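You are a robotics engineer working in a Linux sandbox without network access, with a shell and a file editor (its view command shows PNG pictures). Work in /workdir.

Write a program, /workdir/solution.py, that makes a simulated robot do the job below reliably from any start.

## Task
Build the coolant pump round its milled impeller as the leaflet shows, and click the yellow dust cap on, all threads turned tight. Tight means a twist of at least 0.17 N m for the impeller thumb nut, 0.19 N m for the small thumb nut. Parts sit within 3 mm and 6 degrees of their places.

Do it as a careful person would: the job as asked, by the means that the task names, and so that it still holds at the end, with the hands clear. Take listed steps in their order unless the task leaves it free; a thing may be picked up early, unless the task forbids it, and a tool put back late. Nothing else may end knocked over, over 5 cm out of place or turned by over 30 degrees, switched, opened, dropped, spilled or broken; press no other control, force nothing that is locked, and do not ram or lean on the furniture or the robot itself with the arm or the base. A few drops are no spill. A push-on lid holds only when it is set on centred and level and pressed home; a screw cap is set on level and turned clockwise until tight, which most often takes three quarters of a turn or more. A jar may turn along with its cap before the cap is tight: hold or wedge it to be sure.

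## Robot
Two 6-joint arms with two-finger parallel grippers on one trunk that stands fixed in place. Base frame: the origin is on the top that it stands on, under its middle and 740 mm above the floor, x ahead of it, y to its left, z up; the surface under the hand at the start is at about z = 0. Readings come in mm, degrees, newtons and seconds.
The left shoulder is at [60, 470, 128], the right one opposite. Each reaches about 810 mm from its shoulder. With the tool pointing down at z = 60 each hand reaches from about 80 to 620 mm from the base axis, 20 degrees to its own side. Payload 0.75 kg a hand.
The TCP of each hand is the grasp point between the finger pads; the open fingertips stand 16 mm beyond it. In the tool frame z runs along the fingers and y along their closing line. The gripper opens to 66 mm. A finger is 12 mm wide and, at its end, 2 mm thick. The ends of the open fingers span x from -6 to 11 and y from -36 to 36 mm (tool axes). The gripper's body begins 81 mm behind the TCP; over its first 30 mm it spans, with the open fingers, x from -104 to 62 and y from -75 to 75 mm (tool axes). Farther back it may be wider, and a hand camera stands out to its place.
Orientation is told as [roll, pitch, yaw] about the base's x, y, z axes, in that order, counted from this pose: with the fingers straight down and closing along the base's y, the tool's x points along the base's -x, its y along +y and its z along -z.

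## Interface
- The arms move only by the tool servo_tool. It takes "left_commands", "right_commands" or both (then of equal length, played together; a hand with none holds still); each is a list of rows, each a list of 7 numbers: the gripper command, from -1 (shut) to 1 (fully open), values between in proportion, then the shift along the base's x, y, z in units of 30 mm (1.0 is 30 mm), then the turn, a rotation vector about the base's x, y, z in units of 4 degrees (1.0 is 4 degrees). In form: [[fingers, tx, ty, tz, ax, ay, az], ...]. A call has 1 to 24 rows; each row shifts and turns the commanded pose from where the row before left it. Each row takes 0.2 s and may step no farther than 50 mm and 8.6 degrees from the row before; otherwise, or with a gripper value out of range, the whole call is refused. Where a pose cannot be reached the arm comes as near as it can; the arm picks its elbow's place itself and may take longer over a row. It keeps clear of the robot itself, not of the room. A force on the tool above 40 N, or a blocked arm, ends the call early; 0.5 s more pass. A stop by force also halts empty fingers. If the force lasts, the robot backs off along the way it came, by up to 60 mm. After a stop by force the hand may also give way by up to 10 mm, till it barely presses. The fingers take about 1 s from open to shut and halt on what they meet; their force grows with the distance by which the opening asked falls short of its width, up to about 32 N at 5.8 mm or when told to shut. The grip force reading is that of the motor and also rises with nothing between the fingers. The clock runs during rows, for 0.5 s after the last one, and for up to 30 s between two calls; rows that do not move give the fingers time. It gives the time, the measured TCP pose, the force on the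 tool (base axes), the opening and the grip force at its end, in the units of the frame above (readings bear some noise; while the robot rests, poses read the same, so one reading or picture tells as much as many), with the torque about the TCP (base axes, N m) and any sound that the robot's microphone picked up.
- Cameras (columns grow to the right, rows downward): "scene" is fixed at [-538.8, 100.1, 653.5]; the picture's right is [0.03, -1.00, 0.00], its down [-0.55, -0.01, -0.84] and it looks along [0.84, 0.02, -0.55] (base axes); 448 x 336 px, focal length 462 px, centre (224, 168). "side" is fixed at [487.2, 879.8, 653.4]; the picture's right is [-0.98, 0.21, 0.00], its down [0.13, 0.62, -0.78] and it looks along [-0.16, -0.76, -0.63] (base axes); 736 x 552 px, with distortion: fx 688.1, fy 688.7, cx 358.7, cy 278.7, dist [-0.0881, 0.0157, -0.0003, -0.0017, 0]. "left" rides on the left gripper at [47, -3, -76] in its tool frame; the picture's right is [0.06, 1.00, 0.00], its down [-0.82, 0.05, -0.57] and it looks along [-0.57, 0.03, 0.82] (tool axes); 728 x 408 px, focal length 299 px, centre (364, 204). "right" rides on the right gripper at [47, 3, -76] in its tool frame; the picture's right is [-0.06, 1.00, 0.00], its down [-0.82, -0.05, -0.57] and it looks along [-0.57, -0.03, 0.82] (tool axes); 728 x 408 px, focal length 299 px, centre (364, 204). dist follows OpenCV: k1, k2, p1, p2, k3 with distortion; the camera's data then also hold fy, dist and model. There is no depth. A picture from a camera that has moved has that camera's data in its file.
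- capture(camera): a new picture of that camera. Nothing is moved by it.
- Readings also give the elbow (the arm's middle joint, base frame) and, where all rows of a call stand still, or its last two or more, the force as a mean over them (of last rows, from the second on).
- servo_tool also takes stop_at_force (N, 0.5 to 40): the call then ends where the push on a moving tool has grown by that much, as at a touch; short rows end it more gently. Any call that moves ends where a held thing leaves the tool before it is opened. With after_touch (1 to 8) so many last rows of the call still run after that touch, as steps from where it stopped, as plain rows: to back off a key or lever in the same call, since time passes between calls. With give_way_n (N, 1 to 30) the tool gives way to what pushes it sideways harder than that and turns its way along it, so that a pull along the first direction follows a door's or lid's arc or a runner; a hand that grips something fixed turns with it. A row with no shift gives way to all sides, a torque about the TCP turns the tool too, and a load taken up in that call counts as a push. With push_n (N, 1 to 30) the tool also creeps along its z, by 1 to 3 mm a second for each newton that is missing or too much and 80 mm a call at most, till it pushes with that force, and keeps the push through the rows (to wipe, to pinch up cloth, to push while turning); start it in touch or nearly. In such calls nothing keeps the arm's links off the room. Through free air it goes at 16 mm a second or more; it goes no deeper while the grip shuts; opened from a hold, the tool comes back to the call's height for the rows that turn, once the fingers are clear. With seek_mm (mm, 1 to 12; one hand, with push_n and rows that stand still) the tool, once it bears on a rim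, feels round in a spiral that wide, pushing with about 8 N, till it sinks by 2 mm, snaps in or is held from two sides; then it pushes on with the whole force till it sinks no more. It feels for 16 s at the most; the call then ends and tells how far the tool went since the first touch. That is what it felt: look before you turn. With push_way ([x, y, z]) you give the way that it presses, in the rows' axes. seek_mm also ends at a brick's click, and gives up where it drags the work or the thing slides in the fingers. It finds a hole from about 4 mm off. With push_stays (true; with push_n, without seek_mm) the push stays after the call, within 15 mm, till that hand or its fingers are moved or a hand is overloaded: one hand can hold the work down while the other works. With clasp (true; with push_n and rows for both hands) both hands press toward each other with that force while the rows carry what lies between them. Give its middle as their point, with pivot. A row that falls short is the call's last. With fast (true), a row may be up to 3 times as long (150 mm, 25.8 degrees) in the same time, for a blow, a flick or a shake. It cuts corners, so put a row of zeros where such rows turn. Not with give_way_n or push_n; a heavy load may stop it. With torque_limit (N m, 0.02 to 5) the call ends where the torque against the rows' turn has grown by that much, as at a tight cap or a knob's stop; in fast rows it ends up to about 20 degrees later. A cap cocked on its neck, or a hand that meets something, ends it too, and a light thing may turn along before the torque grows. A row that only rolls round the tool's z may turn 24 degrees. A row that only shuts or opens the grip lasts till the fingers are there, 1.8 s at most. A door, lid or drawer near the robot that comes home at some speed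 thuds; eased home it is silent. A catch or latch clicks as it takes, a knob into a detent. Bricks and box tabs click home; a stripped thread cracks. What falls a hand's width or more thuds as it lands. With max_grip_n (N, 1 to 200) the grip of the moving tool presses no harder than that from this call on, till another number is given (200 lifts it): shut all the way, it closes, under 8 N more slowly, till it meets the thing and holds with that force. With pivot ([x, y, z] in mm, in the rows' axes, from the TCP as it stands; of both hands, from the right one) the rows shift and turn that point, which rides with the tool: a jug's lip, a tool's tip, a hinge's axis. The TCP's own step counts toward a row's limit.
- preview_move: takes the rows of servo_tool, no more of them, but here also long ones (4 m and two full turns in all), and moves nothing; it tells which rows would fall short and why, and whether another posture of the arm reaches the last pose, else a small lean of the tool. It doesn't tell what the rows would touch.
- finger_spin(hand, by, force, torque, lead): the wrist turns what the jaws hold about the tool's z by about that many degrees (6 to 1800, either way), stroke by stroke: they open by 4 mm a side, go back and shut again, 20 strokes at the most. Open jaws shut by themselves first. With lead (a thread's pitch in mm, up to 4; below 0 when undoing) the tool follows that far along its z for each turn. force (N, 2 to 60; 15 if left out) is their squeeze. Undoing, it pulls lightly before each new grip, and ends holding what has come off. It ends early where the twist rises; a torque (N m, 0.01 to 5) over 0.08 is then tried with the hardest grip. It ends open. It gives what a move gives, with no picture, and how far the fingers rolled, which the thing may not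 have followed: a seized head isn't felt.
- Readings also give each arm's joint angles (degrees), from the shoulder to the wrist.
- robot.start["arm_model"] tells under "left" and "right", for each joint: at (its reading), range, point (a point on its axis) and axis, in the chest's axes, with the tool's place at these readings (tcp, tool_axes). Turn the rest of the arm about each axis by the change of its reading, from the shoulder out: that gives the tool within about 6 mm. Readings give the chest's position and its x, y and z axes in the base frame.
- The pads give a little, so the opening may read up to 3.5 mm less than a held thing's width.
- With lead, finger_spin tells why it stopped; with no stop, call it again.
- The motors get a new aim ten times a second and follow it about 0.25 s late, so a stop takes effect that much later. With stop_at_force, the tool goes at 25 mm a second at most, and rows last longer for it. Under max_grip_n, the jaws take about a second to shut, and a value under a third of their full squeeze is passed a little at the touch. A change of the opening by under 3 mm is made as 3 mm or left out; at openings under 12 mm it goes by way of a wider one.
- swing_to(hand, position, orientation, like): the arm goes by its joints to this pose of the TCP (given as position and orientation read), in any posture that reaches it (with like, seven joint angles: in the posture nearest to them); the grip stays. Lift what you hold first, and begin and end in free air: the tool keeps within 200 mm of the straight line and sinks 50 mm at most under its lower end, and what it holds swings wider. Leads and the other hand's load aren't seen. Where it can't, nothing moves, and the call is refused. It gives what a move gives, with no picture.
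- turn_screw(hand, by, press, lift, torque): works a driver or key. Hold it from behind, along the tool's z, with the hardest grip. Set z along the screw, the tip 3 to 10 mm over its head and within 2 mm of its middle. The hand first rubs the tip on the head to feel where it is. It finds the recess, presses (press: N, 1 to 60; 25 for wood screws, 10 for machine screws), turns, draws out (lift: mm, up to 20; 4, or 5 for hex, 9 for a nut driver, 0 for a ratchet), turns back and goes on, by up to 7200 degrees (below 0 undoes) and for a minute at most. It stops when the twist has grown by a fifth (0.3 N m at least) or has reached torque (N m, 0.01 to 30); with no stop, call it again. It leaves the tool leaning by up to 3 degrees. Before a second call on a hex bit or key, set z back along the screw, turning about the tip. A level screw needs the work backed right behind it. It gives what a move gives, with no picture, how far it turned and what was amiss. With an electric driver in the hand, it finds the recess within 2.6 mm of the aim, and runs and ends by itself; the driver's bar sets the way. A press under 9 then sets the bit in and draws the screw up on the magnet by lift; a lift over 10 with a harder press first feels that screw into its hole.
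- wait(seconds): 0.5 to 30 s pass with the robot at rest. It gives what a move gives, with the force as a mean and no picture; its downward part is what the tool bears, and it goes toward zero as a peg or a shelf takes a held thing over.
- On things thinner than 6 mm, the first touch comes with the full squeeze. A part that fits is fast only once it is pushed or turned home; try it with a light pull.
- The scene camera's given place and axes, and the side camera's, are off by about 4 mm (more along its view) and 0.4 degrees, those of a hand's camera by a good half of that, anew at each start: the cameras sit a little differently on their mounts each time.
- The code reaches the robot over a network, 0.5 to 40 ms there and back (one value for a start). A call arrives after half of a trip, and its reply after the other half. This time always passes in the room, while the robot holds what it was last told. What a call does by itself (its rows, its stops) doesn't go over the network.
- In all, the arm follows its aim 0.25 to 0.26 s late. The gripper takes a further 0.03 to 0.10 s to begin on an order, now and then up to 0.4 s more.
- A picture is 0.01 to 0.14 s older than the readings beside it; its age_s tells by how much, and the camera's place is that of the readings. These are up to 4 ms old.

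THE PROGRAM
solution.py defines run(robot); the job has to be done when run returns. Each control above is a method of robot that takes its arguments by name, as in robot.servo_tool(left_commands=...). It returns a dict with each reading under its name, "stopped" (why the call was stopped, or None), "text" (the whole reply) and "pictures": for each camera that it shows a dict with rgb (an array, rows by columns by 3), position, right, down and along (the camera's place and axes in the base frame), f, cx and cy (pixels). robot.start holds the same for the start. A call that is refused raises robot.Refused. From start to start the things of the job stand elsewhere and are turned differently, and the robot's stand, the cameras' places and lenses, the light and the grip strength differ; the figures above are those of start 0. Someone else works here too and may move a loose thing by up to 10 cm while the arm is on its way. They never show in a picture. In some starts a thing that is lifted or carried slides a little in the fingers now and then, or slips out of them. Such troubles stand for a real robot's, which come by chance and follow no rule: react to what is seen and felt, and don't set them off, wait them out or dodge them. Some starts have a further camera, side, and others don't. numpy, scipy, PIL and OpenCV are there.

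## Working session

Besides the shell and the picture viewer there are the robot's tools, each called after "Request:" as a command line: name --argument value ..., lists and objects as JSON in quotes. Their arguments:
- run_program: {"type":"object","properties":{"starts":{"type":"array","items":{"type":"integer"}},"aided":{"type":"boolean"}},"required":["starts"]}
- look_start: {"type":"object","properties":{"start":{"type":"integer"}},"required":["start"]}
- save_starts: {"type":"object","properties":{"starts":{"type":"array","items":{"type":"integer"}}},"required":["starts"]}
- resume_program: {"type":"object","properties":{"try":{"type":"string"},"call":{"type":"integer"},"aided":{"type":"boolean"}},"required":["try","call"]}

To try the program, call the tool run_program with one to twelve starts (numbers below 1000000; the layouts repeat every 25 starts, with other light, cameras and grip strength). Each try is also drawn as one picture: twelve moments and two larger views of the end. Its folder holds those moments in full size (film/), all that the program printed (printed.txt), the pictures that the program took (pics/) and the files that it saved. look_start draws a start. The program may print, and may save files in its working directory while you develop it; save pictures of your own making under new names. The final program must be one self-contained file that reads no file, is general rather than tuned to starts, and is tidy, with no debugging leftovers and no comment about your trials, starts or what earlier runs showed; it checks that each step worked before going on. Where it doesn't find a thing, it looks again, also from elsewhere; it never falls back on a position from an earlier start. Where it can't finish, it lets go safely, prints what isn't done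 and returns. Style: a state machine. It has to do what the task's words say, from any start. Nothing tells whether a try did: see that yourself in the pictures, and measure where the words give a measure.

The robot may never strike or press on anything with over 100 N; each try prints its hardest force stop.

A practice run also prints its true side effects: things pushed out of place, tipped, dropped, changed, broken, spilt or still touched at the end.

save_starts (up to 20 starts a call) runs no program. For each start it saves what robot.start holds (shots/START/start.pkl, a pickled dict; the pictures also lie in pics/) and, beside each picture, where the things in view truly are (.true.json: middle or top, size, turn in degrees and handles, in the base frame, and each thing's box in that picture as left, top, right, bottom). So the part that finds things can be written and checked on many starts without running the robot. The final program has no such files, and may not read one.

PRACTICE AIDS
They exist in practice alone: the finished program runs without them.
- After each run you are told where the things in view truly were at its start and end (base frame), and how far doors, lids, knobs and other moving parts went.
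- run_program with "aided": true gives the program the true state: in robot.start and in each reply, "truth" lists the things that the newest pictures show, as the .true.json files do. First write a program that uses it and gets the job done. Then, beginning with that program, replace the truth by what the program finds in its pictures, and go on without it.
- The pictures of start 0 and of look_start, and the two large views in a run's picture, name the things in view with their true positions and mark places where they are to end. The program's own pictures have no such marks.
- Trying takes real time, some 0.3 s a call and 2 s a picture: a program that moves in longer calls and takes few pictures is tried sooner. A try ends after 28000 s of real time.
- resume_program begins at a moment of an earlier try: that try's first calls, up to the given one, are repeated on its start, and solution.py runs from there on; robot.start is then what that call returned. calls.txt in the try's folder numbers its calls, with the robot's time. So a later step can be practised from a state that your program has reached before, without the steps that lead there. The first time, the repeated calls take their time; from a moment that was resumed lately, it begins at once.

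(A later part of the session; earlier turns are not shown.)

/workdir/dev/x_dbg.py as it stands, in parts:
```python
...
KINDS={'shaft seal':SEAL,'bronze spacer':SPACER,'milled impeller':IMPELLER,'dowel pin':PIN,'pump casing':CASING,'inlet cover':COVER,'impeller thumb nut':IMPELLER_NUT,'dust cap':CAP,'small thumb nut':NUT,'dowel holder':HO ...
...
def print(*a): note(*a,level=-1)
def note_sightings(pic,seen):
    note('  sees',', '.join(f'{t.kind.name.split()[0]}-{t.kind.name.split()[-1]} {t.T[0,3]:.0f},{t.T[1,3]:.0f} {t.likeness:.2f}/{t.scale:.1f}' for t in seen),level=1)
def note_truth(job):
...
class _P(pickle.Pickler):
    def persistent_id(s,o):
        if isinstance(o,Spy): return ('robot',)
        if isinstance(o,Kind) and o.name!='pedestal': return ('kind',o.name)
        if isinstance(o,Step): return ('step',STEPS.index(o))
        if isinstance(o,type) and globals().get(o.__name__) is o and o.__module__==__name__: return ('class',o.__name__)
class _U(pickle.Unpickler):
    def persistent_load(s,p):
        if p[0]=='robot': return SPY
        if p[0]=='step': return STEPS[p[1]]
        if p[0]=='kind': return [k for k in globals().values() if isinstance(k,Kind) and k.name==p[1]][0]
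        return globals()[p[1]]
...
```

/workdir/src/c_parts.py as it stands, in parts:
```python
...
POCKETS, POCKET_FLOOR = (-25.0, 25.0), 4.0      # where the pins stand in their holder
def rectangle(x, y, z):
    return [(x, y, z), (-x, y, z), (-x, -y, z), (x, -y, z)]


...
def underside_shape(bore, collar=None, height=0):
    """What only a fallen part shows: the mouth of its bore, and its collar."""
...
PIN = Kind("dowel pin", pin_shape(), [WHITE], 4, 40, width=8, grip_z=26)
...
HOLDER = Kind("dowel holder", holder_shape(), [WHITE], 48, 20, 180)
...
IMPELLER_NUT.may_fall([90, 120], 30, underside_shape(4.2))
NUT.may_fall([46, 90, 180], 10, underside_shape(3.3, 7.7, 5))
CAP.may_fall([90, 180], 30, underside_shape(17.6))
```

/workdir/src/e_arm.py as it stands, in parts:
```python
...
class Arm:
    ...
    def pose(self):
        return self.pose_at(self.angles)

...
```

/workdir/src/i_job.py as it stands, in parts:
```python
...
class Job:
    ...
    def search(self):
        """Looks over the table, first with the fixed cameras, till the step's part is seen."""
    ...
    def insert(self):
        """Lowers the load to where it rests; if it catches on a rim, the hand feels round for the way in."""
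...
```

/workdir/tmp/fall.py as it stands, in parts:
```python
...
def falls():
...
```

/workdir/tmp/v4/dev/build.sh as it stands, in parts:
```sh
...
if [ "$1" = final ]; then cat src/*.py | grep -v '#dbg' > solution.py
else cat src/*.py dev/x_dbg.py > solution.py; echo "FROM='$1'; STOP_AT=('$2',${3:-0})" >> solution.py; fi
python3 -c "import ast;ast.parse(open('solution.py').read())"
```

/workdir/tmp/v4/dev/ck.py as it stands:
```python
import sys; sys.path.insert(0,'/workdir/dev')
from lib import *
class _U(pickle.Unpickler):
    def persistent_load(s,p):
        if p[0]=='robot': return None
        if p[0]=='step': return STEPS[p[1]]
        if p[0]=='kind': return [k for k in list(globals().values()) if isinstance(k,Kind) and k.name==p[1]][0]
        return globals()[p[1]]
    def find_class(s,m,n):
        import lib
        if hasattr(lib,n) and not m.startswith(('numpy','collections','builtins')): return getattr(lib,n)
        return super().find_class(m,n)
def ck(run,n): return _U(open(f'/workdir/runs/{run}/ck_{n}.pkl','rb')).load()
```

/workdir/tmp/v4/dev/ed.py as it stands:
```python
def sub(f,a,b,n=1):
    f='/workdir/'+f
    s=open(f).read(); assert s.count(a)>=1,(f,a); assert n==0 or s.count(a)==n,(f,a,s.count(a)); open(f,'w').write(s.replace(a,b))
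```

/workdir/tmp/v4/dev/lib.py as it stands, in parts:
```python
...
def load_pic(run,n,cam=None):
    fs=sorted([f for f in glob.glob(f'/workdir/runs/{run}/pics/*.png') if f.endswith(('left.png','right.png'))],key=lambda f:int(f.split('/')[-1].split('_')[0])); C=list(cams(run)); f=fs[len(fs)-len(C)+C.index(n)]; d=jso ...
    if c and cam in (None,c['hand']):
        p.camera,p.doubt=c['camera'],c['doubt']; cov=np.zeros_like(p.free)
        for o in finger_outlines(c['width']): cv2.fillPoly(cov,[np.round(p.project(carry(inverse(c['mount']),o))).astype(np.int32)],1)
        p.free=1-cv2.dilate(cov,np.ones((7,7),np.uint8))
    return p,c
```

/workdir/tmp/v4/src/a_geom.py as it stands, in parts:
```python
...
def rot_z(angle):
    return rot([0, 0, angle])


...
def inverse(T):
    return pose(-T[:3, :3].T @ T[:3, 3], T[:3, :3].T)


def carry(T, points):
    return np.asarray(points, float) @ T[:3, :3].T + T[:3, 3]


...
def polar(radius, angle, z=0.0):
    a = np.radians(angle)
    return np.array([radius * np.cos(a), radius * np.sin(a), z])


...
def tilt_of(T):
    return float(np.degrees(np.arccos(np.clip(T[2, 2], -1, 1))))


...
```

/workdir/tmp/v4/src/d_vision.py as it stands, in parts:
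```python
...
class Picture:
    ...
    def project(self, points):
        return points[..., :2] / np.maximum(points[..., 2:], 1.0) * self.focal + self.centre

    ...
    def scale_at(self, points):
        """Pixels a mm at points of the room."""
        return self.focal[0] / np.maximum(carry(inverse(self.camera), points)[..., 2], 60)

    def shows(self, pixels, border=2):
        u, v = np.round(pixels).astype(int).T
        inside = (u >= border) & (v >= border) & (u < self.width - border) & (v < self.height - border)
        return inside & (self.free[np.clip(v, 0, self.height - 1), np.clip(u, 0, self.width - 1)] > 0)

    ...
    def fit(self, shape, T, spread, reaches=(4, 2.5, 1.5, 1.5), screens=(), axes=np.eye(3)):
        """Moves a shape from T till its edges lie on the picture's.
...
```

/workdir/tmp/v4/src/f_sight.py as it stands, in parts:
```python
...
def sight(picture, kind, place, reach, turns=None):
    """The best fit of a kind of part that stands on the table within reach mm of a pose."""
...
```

View /workdir/tmp/o.png

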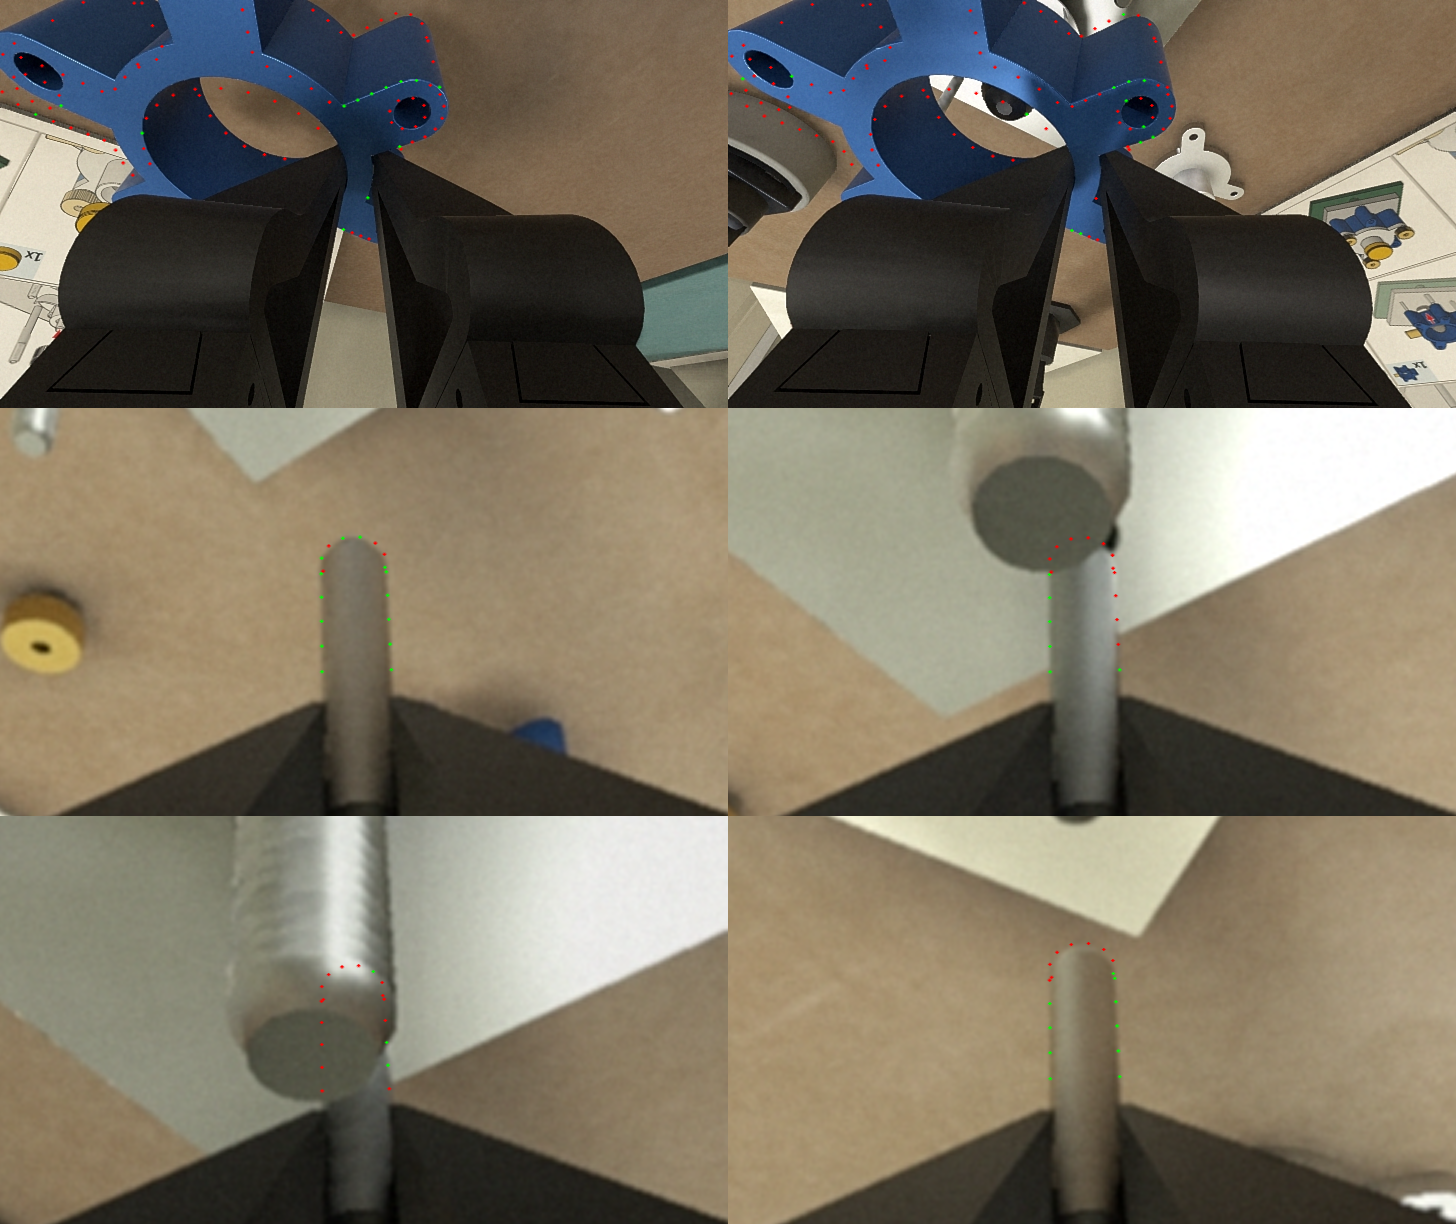

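```bash
cd /workdir && python3 - <<'E'
import sys; sys.path.insert(0,'dev')
from ed import sub
sub('src/c_parts.py','underside_shape(17.6)','underside_shape(17.75)')
sub('src/c_parts.py','underside_shape(3.3, 7.7, 5)','underside_shape(3.3, 7.65, 4.5)')
sub('dev/x_dbg.py',"return ('kind',o.name)","return ('kind',o.name)+(() if o.upright is o else (o.upright.fallen.index(o),))")
sub('dev/x_dbg.py',"return [k for k in globals().values() if isinstance(k,Kind) and k.name==p[1]][0]","k=[k for k in globals().values() if isinstance(k,Kind) and k.name==p[1]][0]; return k.fallen[p[2]] if p[2:] else k")
sub('dev/ck.py',"return [k for k in list(globals().values()) if isinstance(k,Kind) and k.name==p[1]][0]","k=[k for k in list(globals().values()) if isinstance(k,Kind) and k.name==p[1]][0].upright; return k.fallen[p[2]] if p[2:] else k")
sub('dev/x_dbg.py',"{t.kind.name.split()[0]}-{t.kind.name.split()[-1]} {t.T[0,3]:.0f},{t.T[1,3]:.0f}","{t.kind.name.split()[0]}-{t.kind.name.split()[-1]}{round(tilt_of(t.kind.lie)) or str()} {t.T[0,3]:.0f},{t.T[1,3]:.0f}{(chr(44)+str(round(t.T[2,3])))*(t.kind.upright is PIN)}")
E
cat > tmp/f3.py <<'E'
import sys; sys.path.insert(0,'/workdir/tmp')
from fall import *
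# likeness of every variant on every fallen/upright sample
for run,n,d,ns in sorted(falls(),key=lambda f:(f[2]['name'],f[2]['tilt'])):
    K=KINDS[d['name']]
    if not K.fallen or K is PIN: continue
    for k in ns:
        p,c=load_pic(run,k); P=np.array(d['centre'],float)
        if not p.shows(p.project(carry(inverse(p.camera),P[None])),20)[0]: continue
        t0=time.time(); r=[sight(p,v,pose(P*[1,1,0]),8) for v in [K]+K.fallen]
        print(d['name'][:12],d['tilt'],run[9:],k,f'{p.scale_at(P):.1f}',' '.join(f"{round(tilt_of(t.kind.lie))}:{t.likeness:.2f}" for t in r),'OK' if abs(tilt_of(max(r,key=lambda t:t.likeness).kind.lie)-d['tilt'])<5 else '--',f'{time.time()-t0:.1f}s')
E
python3 tmp/f3.py
```

```text
bronze space 0 16 286 1.4 0:0.81 90:0.25 OK 0.1s
bronze space 0 16 289 2.1 0:0.76 90:0.18 OK 0.1s
bronze space 0 16 292 2.1 0:0.76 90:0.26 OK 0.1s
bronze space 90 4 316 1.4 0:0.17 90:0.50 OK 0.1s
bronze space 90 4 319 2.3 0:0.20 90:0.50 OK 0.1s
bronze space 90 4 324 2.2 0:0.17 90:0.59 OK 0.1s
bronze space 180 0 335 1.6 0:0.85 90:0.24 -- 0.1s
bronze space 180 0 338 2.2 0:0.78 90:0.23 -- 0.1s
bronze space 180 0 341 2.1 0:0.73 90:0.26 -- 0.1s
bronze space 180 14 288 1.4 0:0.83 90:0.24 -- 0.1s
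bronze space 180 14 291 2.0 0:0.79 90:0.25 -- 0.1s
bronze space 180 14 294 2.0 0:0.74 90:0.24 -- 0.1s
dust cap 0 0 398 1.6 0:0.92 90:0.11 180:0.34 OK 0.1s
dust cap 0 0 401 2.2 0:0.88 90:0.15 180:0.47 OK 0.1s
dust cap 0 0 404 2.2 0:0.94 90:0.14 180:0.50 OK 0.1s
dust cap 0 14 361 1.5 0:0.76 90:0.13 180:0.31 OK 0.1s
dust cap 150 4 401 1.5 0:0.61 90:0.16 180:0.43 -- 0.1s
dust cap 150 4 404 2.2 0:0.44 90:0.27 180:0.30 -- 0.1s
dust cap 150 4 407 2.3 0:0.52 90:0.22 180:0.27 -- 0.1s
dust cap 180 16 363 1.5 0:0.81 90:0.18 180:0.78 -- 0.1s
dust cap 180 16 367 2.2 0:0.78 90:0.16 180:0.78 -- 0.1s
dust cap 180 16 371 2.1 0:0.87 90:0.16 180:0.87 -- 0.1s
impeller thu 0 0 298 1.4 0:0.76 90:0.46 120:0.35 OK 0.2s
impeller thu 0 0 301 2.2 0:0.76 90:0.41 120:0.30 OK 0.2s
impeller thu 0 0 304 2.2 0:0.00 90:0.00 120:0.00 OK 0.2s
impeller thu 0 14 248 1.4 0:0.51 90:0.40 120:0.25 OK 0.2s
impeller thu 0 14 252 2.1 0:0.56 90:0.36 120:0.21 OK 0.2s
impeller thu 0 14 255 2.1 0:0.50 90:0.35 120:0.20 OK 0.2s
impeller thu 90 4 276 1.5 0:0.33 90:0.45 120:0.34 OK 0.2s
impeller thu 90 4 279 2.1 0:0.30 90:0.44 120:0.34 OK 0.2s
impeller thu 90 4 284 2.2 0:0.35 90:0.58 120:0.36 OK 0.2s
impeller thu 90 16 247 1.6 0:0.42 90:0.60 120:0.35 OK 0.2s
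impeller thu 90 16 250 2.2 0:0.29 90:0.55 120:0.35 OK 0.2s
impeller thu 90 16 254 2.3 0:0.27 90:0.62 120:0.30 OK 0.2s
shaft seal 0 4 361 1.5 0:0.65 90:0.18 OK 0.1s
shaft seal 0 4 364 2.2 0:0.65 90:0.17 OK 0.1s
shaft seal 0 4 368 2.1 0:0.64 90:0.14 OK 0.1s
shaft seal 48 14 329 1.5 0:0.13 90:0.07 -- 0.1s
shaft seal 180 16 323 1.4 0:0.74 90:0.21 -- 0.1s
shaft seal 180 16 327 2.1 0:0.74 90:0.14 -- 0.1s
shaft seal 180 16 330 2.1 0:0.61 90:0.13 -- 0.1s
small thumb  0 0 194 1.4 0:0.83 46:0.44 90:0.39 180:0.46 OK 0.2s
small thumb  0 0 199 2.2 0:0.78 46:0.48 90:0.26 180:0.35 OK 0.2s
small thumb  0 0 204 2.1 0:0.77 46:0.47 90:0.27 180:0.33 OK 0.2s
small thumb  0 0 260 1.5 0:0.78 46:0.47 90:0.30 180:0.40 OK 0.2s
small thumb  0 0 264 2.2 0:0.71 46:0.42 90:0.28 180:0.35 OK 0.2s
small thumb  0 0 267 2.2 0:0.78 46:0.42 90:0.33 180:0.29 OK 0.2s
small thumb  0 4 143 1.4 0:0.76 46:0.44 90:0.36 180:0.50 OK 0.2s
small thumb  0 4 147 2.2 0:0.75 46:0.42 90:0.31 180:0.27 OK 0.2s
small thumb  0 4 151 2.2 0:0.72 46:0.42 90:0.23 180:0.23 OK 0.2s
small thumb  0 4 181 1.5 0:0.71 46:0.49 90:0.26 180:0.42 OK 0.2s
small thumb  0 4 185 2.1 0:0.75 46:0.47 90:0.29 180:0.32 OK 0.2s
small thumb  0 4 189 2.1 0:0.72 46:0.44 90:0.25 180:0.29 OK 0.2s
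small thumb  90 14 175 1.4 0:0.37 46:0.43 90:0.68 180:0.37 OK 0.2s
small thumb  90 14 178 2.2 0:0.32 46:0.38 90:0.64 180:0.34 OK 0.2s
small thumb  90 14 181 2.3 0:0.37 46:0.38 90:0.60 180:0.31 OK 0.2s
small thumb  90 14 218 1.4 0:0.22 46:0.27 90:0.58 180:0.21 OK 0.2s
small thumb  180 0 154 1.5 0:0.77 46:0.39 90:0.47 180:0.72 -- 0.2s
small thumb  180 0 158 2.1 0:0.61 46:0.45 90:0.38 180:0.57 -- 0.2s
small thumb  180 0 162 2.1 0:0.73 46:0.33 90:0.40 180:0.75 OK 0.2s
small thumb  180 4 224 1.6 0:0.48 46:0.34 90:0.30 180:0.51 OK 0.2s
small thumb  180 4 228 2.2 0:0.50 46:0.24 90:0.25 180:0.47 -- 0.2s
small thumb  180 4 231 2.3 0:0.38 46:0.33 90:0.23 180:0.43 OK 0.2s
small thumb  180 14 136 1.5 0:0.57 46:0.44 90:0.41 180:0.60 OK 0.2s
small thumb  180 14 139 2.0 0:0.60 46:0.38 90:0.34 180:0.58 -- 0.2s
small thumb  180 14 142 2.1 0:0.54 46:0.42 90:0.33 180:0.54 -- 0.2s
small thumb  180 16 134 1.6 0:0.66 46:0.39 90:0.42 180:0.67 OK 0.2s
small thumb  180 16 137 2.1 0:0.58 46:0.39 90:0.34 180:0.71 OK 0.2s
small thumb  180 16 141 2.2 0:0.55 46:0.29 90:0.33 180:0.51 -- 0.2s
small thumb  180 16 175 1.4 0:0.77 46:0.50 90:0.43 180:0.70 -- 0.2s
small thumb  180 16 178 2.2 0:0.56 46:0.47 90:0.41 180:0.54 -- 0.2s
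small thumb  180 16 181 2.3 0:0.58 46:0.43 90:0.36 180:0.57 -- 0.2s
small thumb  180 16 211 1.6 0:0.65 46:0.35 90:0.35 180:0.68 OK 0.2s
small thumb  180 16 214 2.2 0:0.61 46:0.36 90:0.27 180:0.59 -- 0.2s
small thumb  180 16 217 2.2 0:0.57 46:0.39 90:0.26 180:0.60 OK 0.2s
```

```bash
cd /workdir && cat > tmp/f4.py <<'E'
import sys; sys.path.insert(0,'/workdir/tmp')
from fall import *
LY,LE=PIN.fallen
ims=[]
for run,n,d,ns in falls():
    if d['name']!='dowel pin': continue
    for k in ns:
        p,c=load_pic(run,k); tr=c['truth']; h=[t for t in tr if t['name']=='dowel holder']
        if not h: continue
        h=h[0]; H=sight(p,HOLDER,pose([*h['centre'][:2],0],rot_z(h['yaw'])),10,turns=[0]); back=inverse(p.camera); scr=[(HOLDER.shape,back@H.T)]
        t0=time.time(); res=[]
        for x in POCKETS:
            f=p.fit(PIN.shape,back@H.T@pose([x,0,POCKET_FLOOR]),(0.6,0.6,0.2,2,2,0.1),(2.5,1.5,1.5),scr); res.append(('in',PIN,f))
            f=p.search(PIN.shape,back@H.T@pose([x,0,20]),(20,20,.3,.3,.3,.1),22*H.scale); res.append(('on',PIN,f))
            f=p.search(LY.shape,back@H.T@pose([x,0,20]),(20,20,.3,.3,.3,10),22*H.scale,range(0,180,8)); res.append(('lie',LY,f))
            f=max((p.fit(LE.shape,back@H.T@pose([x,0,14.5],rot_z(a))@pose([8.5,0,0]),(.7,.7,1.5,3,3,8),(4,2.5,1.5,1.5),scr) for a in range(0,360,15)),key=lambda f:f.worth); res.append(('lean',LE,f))
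        pins=[(np.round(carry(inverse(pose([*h['centre'][:2],0],rot_z(h['yaw']))),t['centre'])),t['tilt']) for t in tr if t['name']=='dowel pin']
        print(run[9:],k,f'H {H.likeness:.2f} s{H.scale:.1f}',pins,f'{time.time()-t0:.1f}s'); 
        print('     ',' | '.join(f"{nm} {f.share:.2f}/{f.count:.0f} {np.round(carry(inverse(H.T)@p.camera@f.T@K.lie,[0,0,20]))}" for nm,K,f in sorted(res,key=lambda r:-r[2].worth)[:5] if f.share>.35))
E
python3 tmp/f4.py | sed 's/array//g'
```

```text
0 77 H 0.90 s1.4 [(([-133.,  -82.,    4.]), 90), (([25., -0., 24.]), 0)] 0.2s
      in 0.66/22 [25. -0. 24.] | lie 0.52/35 [42. -2. 24.] | on 0.52/36 [30.  0. 40.] | lie 0.52/36 [-38.  -2.  24.] | lean 0.50/28 [-16.  -0.  33.]
0 80 H 0.85 s2.0 [(([-133.,  -82.,    4.]), 90), (([25., -0., 24.]), 0)] 0.2s
      lie 0.60/35 [25. 12. 24.] | in 0.62/22 [25.  0. 24.] | lie 0.38/30 [-11.  12.  24.]
0 83 H 0.84 s1.9 [(([-133.,  -82.,    4.]), 90), (([25., -0., 24.]), 0)] 0.2s
      in 0.76/22 [25. -0. 24.] | lie 0.59/35 [25. 13. 24.] | lean 0.57/29 [-16.  -2.  34.] | on 0.44/35 [28. -3. 40.] | lie 0.44/23 [-38.  -4.  24.]
0 114 H 0.95 s1.3 [(([-133.,  -82.,    4.]), 90), (([10., -4., 40.]), 0)] 0.2s
      on 0.79/34 [-25.  -1.  40.] | on 0.69/35 [10. -5. 40.] | lie 0.57/36 [-25.  14.  24.] | lie 0.50/36 [40. -2. 24.] | lean 0.44/28 [16. -3. 33.]
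0 119 H 0.88 s2.0 [(([-133.,  -82.,    4.]), 90), (([10., -4., 40.]), 0)] 0.2s
      lie 0.43/35 [39. -1. 24.] | lie 0.41/35 [-40.  -1.  24.]
0 123 H 0.93 s1.9 [(([-133.,  -82.,    4.]), 90), (([10., -4., 40.]), 0)] 0.2s
      lie 0.60/35 [25. 12. 24.] | lie 0.40/35 [-22.  12.  24.]
4 64 H 0.85 s1.3 [(([-21.,   7.,  33.]), 33), (([25.,  0., 24.]), 0)] 0.2s
      lean 0.76/27 [-21.   8.  32.] | in 0.82/22 [25. -0. 24.] | on 0.59/35 [18. -0. 40.] | lie 0.53/35 [-25.  14.  24.] | lie 0.52/36 [39. -3. 24.]
4 71 H 0.76 s1.9 [(([-21.,   7.,  33.]), 33), (([25.,  0., 24.]), 0)] 0.2s
      lean 0.68/27 [-21.   7.  32.] | in 0.65/22 [25. -0. 24.] | lie 0.48/35 [36. -2. 24.] | lie 0.44/35 [-42.  -2.  24.] | lean 0.44/27 [17.  1. 32.]
4 75 H 0.83 s2.0 [(([-21.,   7.,  33.]), 33), (([25.,  0., 24.]), 0)] 0.2s
      in 0.81/22 [25.  0. 24.] | lean 0.58/27 [-21.   8.  32.] | on 0.52/34 [22. -2. 40.] | lie 0.42/34 [-23. -14.  24.] | lie 0.52/17 [ 33. -13.  24.]
4 106 H 0.82 s1.5 [(([-21.,   8.,  33.]), 33), (([27.,  4., 40.]), 0)] 0.2s
      on 0.65/35 [28.  5. 40.] | lie 0.59/35 [25. 13. 24.] | lean 0.61/27 [-21.   8.  33.] | lie 0.44/35 [-39.   0.  24.]
4 109 H 0.76 s2.0 [(([-21.,   8.,  33.]), 33), (([27.,  4., 40.]), 0)] 0.2s
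      lie 0.60/35 [ 25. -14.  24.] | on 0.57/35 [28.  4. 40.] | lean 0.66/20 [-21.   8.  33.] | lie 0.51/20 [-23. -14.  24.]
4 112 H 0.78 s1.9 [(([-21.,   8.,  33.]), 33), (([27.,  4., 40.]), 0)] 0.2s
      on 0.80/35 [28.  4. 40.] | lean 0.80/27 [-21.   7.  33.] | lie 0.56/36 [-36.   1.  24.] | lie 0.42/32 [ 28. -14.  24.]
14 60 H 0.00 s1.6 [(([-51.,  36.,   4.]), 90), (([25., -1., 24.]), 0)] 0.1s
      lie 0.54/35 [-40.  -2.  24.] | on 0.43/35 [-22.   3.  40.] | in 0.36/22 [-25.   0.  24.]
14 64 H 0.76 s1.6 [(([-51.,  36.,   4.]), 90), (([25., -1., 24.]), 0)] 0.2s
      in 0.78/22 [25. -0. 24.] | lie 0.43/36 [36. -9. 24.] | lie 0.40/34 [-27. -11.  24.] | lean 0.67/10 [-30.   7.  32.] | on 0.38/35 [24.  1. 40.]
14 69 H 0.70 s1.8 [(([-51.,  36.,   4.]), 90), (([25., -1., 24.]), 0)] 0.1s
      lie 0.68/17 [17. 14. 24.] | lie 0.43/36 [-43.  -2.  24.] | lean 0.63/10 [-34.   0.  33.]
14 99 H 0.82 s1.5 [(([-51.,  36.,   4.]), 90), (([25., -1., 24.]), 0)] 0.2s
      in 0.70/22 [25. -0. 24.] | lie 0.54/35 [39. -2. 24.] | on 0.53/36 [21. -0. 40.] | lie 0.41/11 [-15.  -1.  24.]
14 102 H 0.87 s2.0 [(([-51.,  36.,   4.]), 90), (([25., -1., 24.]), 0)] 0.2s
      lie 0.50/35 [40. -2. 24.] | in 0.58/22 [25. -0. 24.] | lie 0.37/35 [-24. -13.  24.]
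14 106 H 0.84 s2.0 [(([-51.,  36.,   4.]), 90), (([25., -1., 24.]), 0)] 0.2s
      lie 0.44/30 [-39.   1.  24.] | lie 0.43/35 [24. 12. 24.] | in 0.50/22 [25. -0. 24.]
16 61 H 0.83 s1.4 [(([-18., -13.,  40.]), 0), (([25.,  0., 24.]), 0)] 0.2s
      in 0.77/22 [25. -0. 24.] | on 0.63/35 [22.  2. 40.] | lie 0.54/35 [40. -2. 24.] | lie 0.53/35 [-40.  -2.  24.] | on 0.43/35 [-25.   0.  40.]
16 66 H 0.85 s1.9 [(([-18., -13.,  40.]), 0), (([25.,  0., 24.]), 0)] 0.2s
      in 0.71/22 [25.  0. 24.] | lie 0.57/35 [-25.  14.  24.] | lie 0.47/36 [38. -2. 24.] | lean 0.42/31 [17. -0. 34.]
16 69 H 0.83 s1.9 [(([-18., -13.,  40.]), 0), (([25.,  0., 24.]), 0)] 0.2s
      in 0.77/22 [25.  0. 24.] | on 0.65/35 [-18. -13.  40.] | lean 0.60/26 [17. -3. 32.] | lie 0.46/35 [-26.  12.  24.] | lie 0.45/31 [19. 12. 24.]
16 97 H 0.89 s1.3 [(([-18., -12.,  40.]), 0), (([26., -7., 40.]), 0)] 0.2s
      on 0.74/35 [26. -6. 40.] | on 0.72/35 [-19. -13.  40.] | lie 0.60/35 [25. 13. 24.] | lie 0.48/35 [-39.   1.  24.] | lean 0.43/28 [-18.  -4.  33.]
16 100 H 0.68 s2.1 [(([-18., -12.,  40.]), 0), (([26., -7., 40.]), 0)] 0.2s
      on 0.55/36 [26. -6. 40.] | on 0.60/24 [-18. -13.  40.] | lie 0.42/35 [ 25. -15.  24.] | lie 0.43/24 [-29.  -3.  24.]
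16 103 H 0.79 s2.0 [(([-18., -12.,  40.]), 0), (([26., -7., 40.]), 0)] 0.2s
      on 0.61/35 [26. -6. 40.] | lie 0.53/23 [-39.   1.  24.] | lie 0.45/34 [ 24. -15.  24.] | on 0.39/35 [-17. -14.  40.]
```

```bash
cd /workdir && cat > tmp/f4.py <<'E'
import sys; sys.path.insert(0,'/workdir/tmp')
from fall import *
LY,LE=PIN.fallen
ims=[]
def blind(p,T):
    q=copy.copy(p); q.free=p.free.copy(); q._edge_maps=None
    for outline in [rectangle(45,18,z) for z in (0,20)]+[[polar(4.8,a,20)+(x,0,0) for a in range(0,360,20)] for x in POCKETS]:
        cv2.polylines(q.free,[np.round(p.project(carry(T,outline))).astype(np.int32)],True,0,3)
    return q
for run,n,d,ns in falls():
    if d['name']!='dowel pin': continue
    for k in ns:
        p,c=load_pic(run,k); tr=c['truth']; h=[t for t in tr if t['name']=='dowel holder']
        if not h: continue
        h=h[0]; H=sight(p,HOLDER,pose([*h['centre'][:2],0],rot_z(h['yaw'])),10,turns=[0]); back=inverse(p.camera); scr=[(HOLDER.shape,back@H.T)]
        if H.likeness<.45: continue
        t0=time.time(); res=[]; q=blind(p,back@H.T)
        for x in POCKETS:
            f=p.fit(PIN.shape,back@H.T@pose([x,0,POCKET_FLOOR]),(0.6,0.6,0.2,2,2,0.1),(2.5,1.5,1.5),scr); res.append(('in',PIN,f))
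            f=max((q.search(PIN.shape,back@H.T@pose([x+dx,dy,20]),(5,5,.3,.3,.3,.1),6*H.scale) for dx in (-16,-8,0,8,16) for dy in (-12,-4,4,12)),key=lambda f:f.worth); res.append(('on',PIN,f))
            f=q.search(LY.shape,back@H.T@pose([x,0,20]),(20,20,.3,.3,.3,10),22*H.scale,range(0,180,8)); res.append(('lie',LY,f))
            f=max((q.fit(LE.shape,back@H.T@pose([x,0,14.5],rot_z(a))@pose([8.5,0,0]),(.5,.5,1.,3,3,8),(4,2.5,1.5,1.5),scr) for a in range(0,360,15)),key=lambda f:f.worth); res.append(('lean',LE,f))
        pins=[(np.round(carry(inverse(pose([*h['centre'][:2],0],rot_z(h['yaw']))),t['centre'])),t['tilt']) for t in tr if t['name']=='dowel pin']
        print(run[9:],k,f'H {H.likeness:.2f} s{H.scale:.1f}',[x for x in pins if x[1]<90],f'{time.time()-t0:.1f}s',end=' '); 
        print('     ',' | '.join(f"{nm} {f.share:.2f}/{f.count:.0f} {np.round(carry(inverse(H.T)@p.camera@f.T@K.lie,[0,0,20]))}" for nm,K,f in sorted(res,key=lambda r:-r[2].worth)[:5] if f.share>.35))
E
python3 tmp/f4.py | sed 's/array//g; s/[()]//g; s/\. / /g; s/\.\]/]/g; s/  */ /g'
```

```text
0 77 H 0.90 s1.4 [[25., -0., 24], 0] 0.3s in 0.66/22 [25 -0 24] | on 0.41/19 [30 0 40] | lie 0.40/14 [36 0 24]
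0 80 H 0.85 s2.0 [[25., -0., 24], 0] 0.3s in 0.62/22 [25 0 24]
0 83 H 0.84 s1.9 [[25., -0., 24], 0] 0.3s in 0.76/22 [25 -0 24]
0 114 H 0.95 s1.3 [[10., -4., 40], 0] 0.3s on 0.70/31 [10 -5 40] | lean 0.43/21 [16 -3 33]
0 119 H 0.88 s2.0 [[10., -4., 40], 0] 0.4s on 0.59/27 [10 -5 40]
0 123 H 0.93 s1.9 [[10., -4., 40], 0] 0.3s on 0.74/31 [10 -5 40]
4 64 H 0.85 s1.3 [[-21., 7., 33], 33, [25., 0., 24], 0] 0.3s in 0.82/22 [25 -0 24] | lean 0.77/17 [-21 8 33] | on 0.55/19 [18 -0 40] | lie 0.37/27 [-21 6 24]
4 71 H 0.76 s1.9 [[-21., 7., 33], 33, [25., 0., 24], 0] 0.3s in 0.65/22 [25 -0 24] | lean 0.66/19 [-21 7 32]
4 75 H 0.83 s2.0 [[-21., 7., 33], 33, [25., 0., 24], 0] 0.3s in 0.81/22 [25 0 24] | lean 0.57/21 [-21 8 32] | lie 0.50/15 [ 31 -14 24] | on 0.48/13 [23 -2 40]
4 106 H 0.82 s1.5 [[-21., 8., 33], 33, [27., 4., 40], 0] 0.3s lean 0.69/20 [-21 8 33] | on 0.65/17 [28 5 40]
4 109 H 0.76 s2.0 [[-21., 8., 33], 33, [27., 4., 40], 0] 0.3s lean 0.68/19 [-21 8 33] | on 0.54/25 [28 4 40] | lie 0.58/13 [-26 10 24]
4 112 H 0.78 s1.9 [[-21., 8., 33], 33, [27., 4., 40], 0] 0.3s on 0.79/28 [28 4 40] | lean 0.82/20 [-21 7 33] | lie 0.41/23 [-30 9 24]
14 64 H 0.76 s1.6 [[25., -1., 24], 0] 0.3s in 0.78/22 [25 -0 24] | lie 0.38/27 [28 -2 24] | lean 0.40/16 [18 5 33]
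14 69 H 0.70 s1.8 [[25., -1., 24], 0] 0.2s 
14 99 H 0.82 s1.5 [[25., -1., 24], 0] 0.2s in 0.70/22 [25 -0 24] | on 0.46/18 [21 0 40]
14 102 H 0.87 s2.0 [[25., -1., 24], 0] 0.3s in 0.58/22 [25 -0 24]
14 106 H 0.84 s2.0 [[25., -1., 24], 0] 0.3s in 0.50/22 [25 -0 24]
16 61 H 0.83 s1.4 [[-18., -13., 40], 0, [25., 0., 24], 0] 0.3s in 0.77/22 [25 -0 24] | on 0.66/21 [-18 -13 40] | on 0.71/11 [22 2 40] | in 0.38/22 [-25 -0 24]
16 66 H 0.85 s1.9 [[-18., -13., 40], 0, [25., 0., 24], 0] 0.3s in 0.71/22 [25 0 24] | lie 0.49/14 [38 14 24] | on 0.36/24 [-18 -13 40]
16 69 H 0.83 s1.9 [[-18., -13., 40], 0, [25., 0., 24], 0] 0.3s in 0.77/22 [25 0 24] | on 0.66/35 [-18 -13 40]
16 97 H 0.89 s1.3 [[-18., -12., 40], 0, [26., -7., 40], 0] 0.3s on 0.80/25 [-19 -13 40] | on 0.80/24 [26 -6 40] | lie 0.39/27 [-21 4 24]
16 100 H 0.68 s2.1 [[-18., -12., 40], 0, [26., -7., 40], 0] 0.3s on 0.65/21 [-19 -13 40] | on 0.61/24 [26 -6 40] | lie 0.43/19 [-30 -1 24]
16 103 H 0.79 s2.0 [[-18., -12., 40], 0, [26., -7., 40], 0] 0.3s on 0.66/29 [-19 -13 40] | on 0.62/29 [26 -6 40] | lie 0.43/21 [-19 6 24]
```

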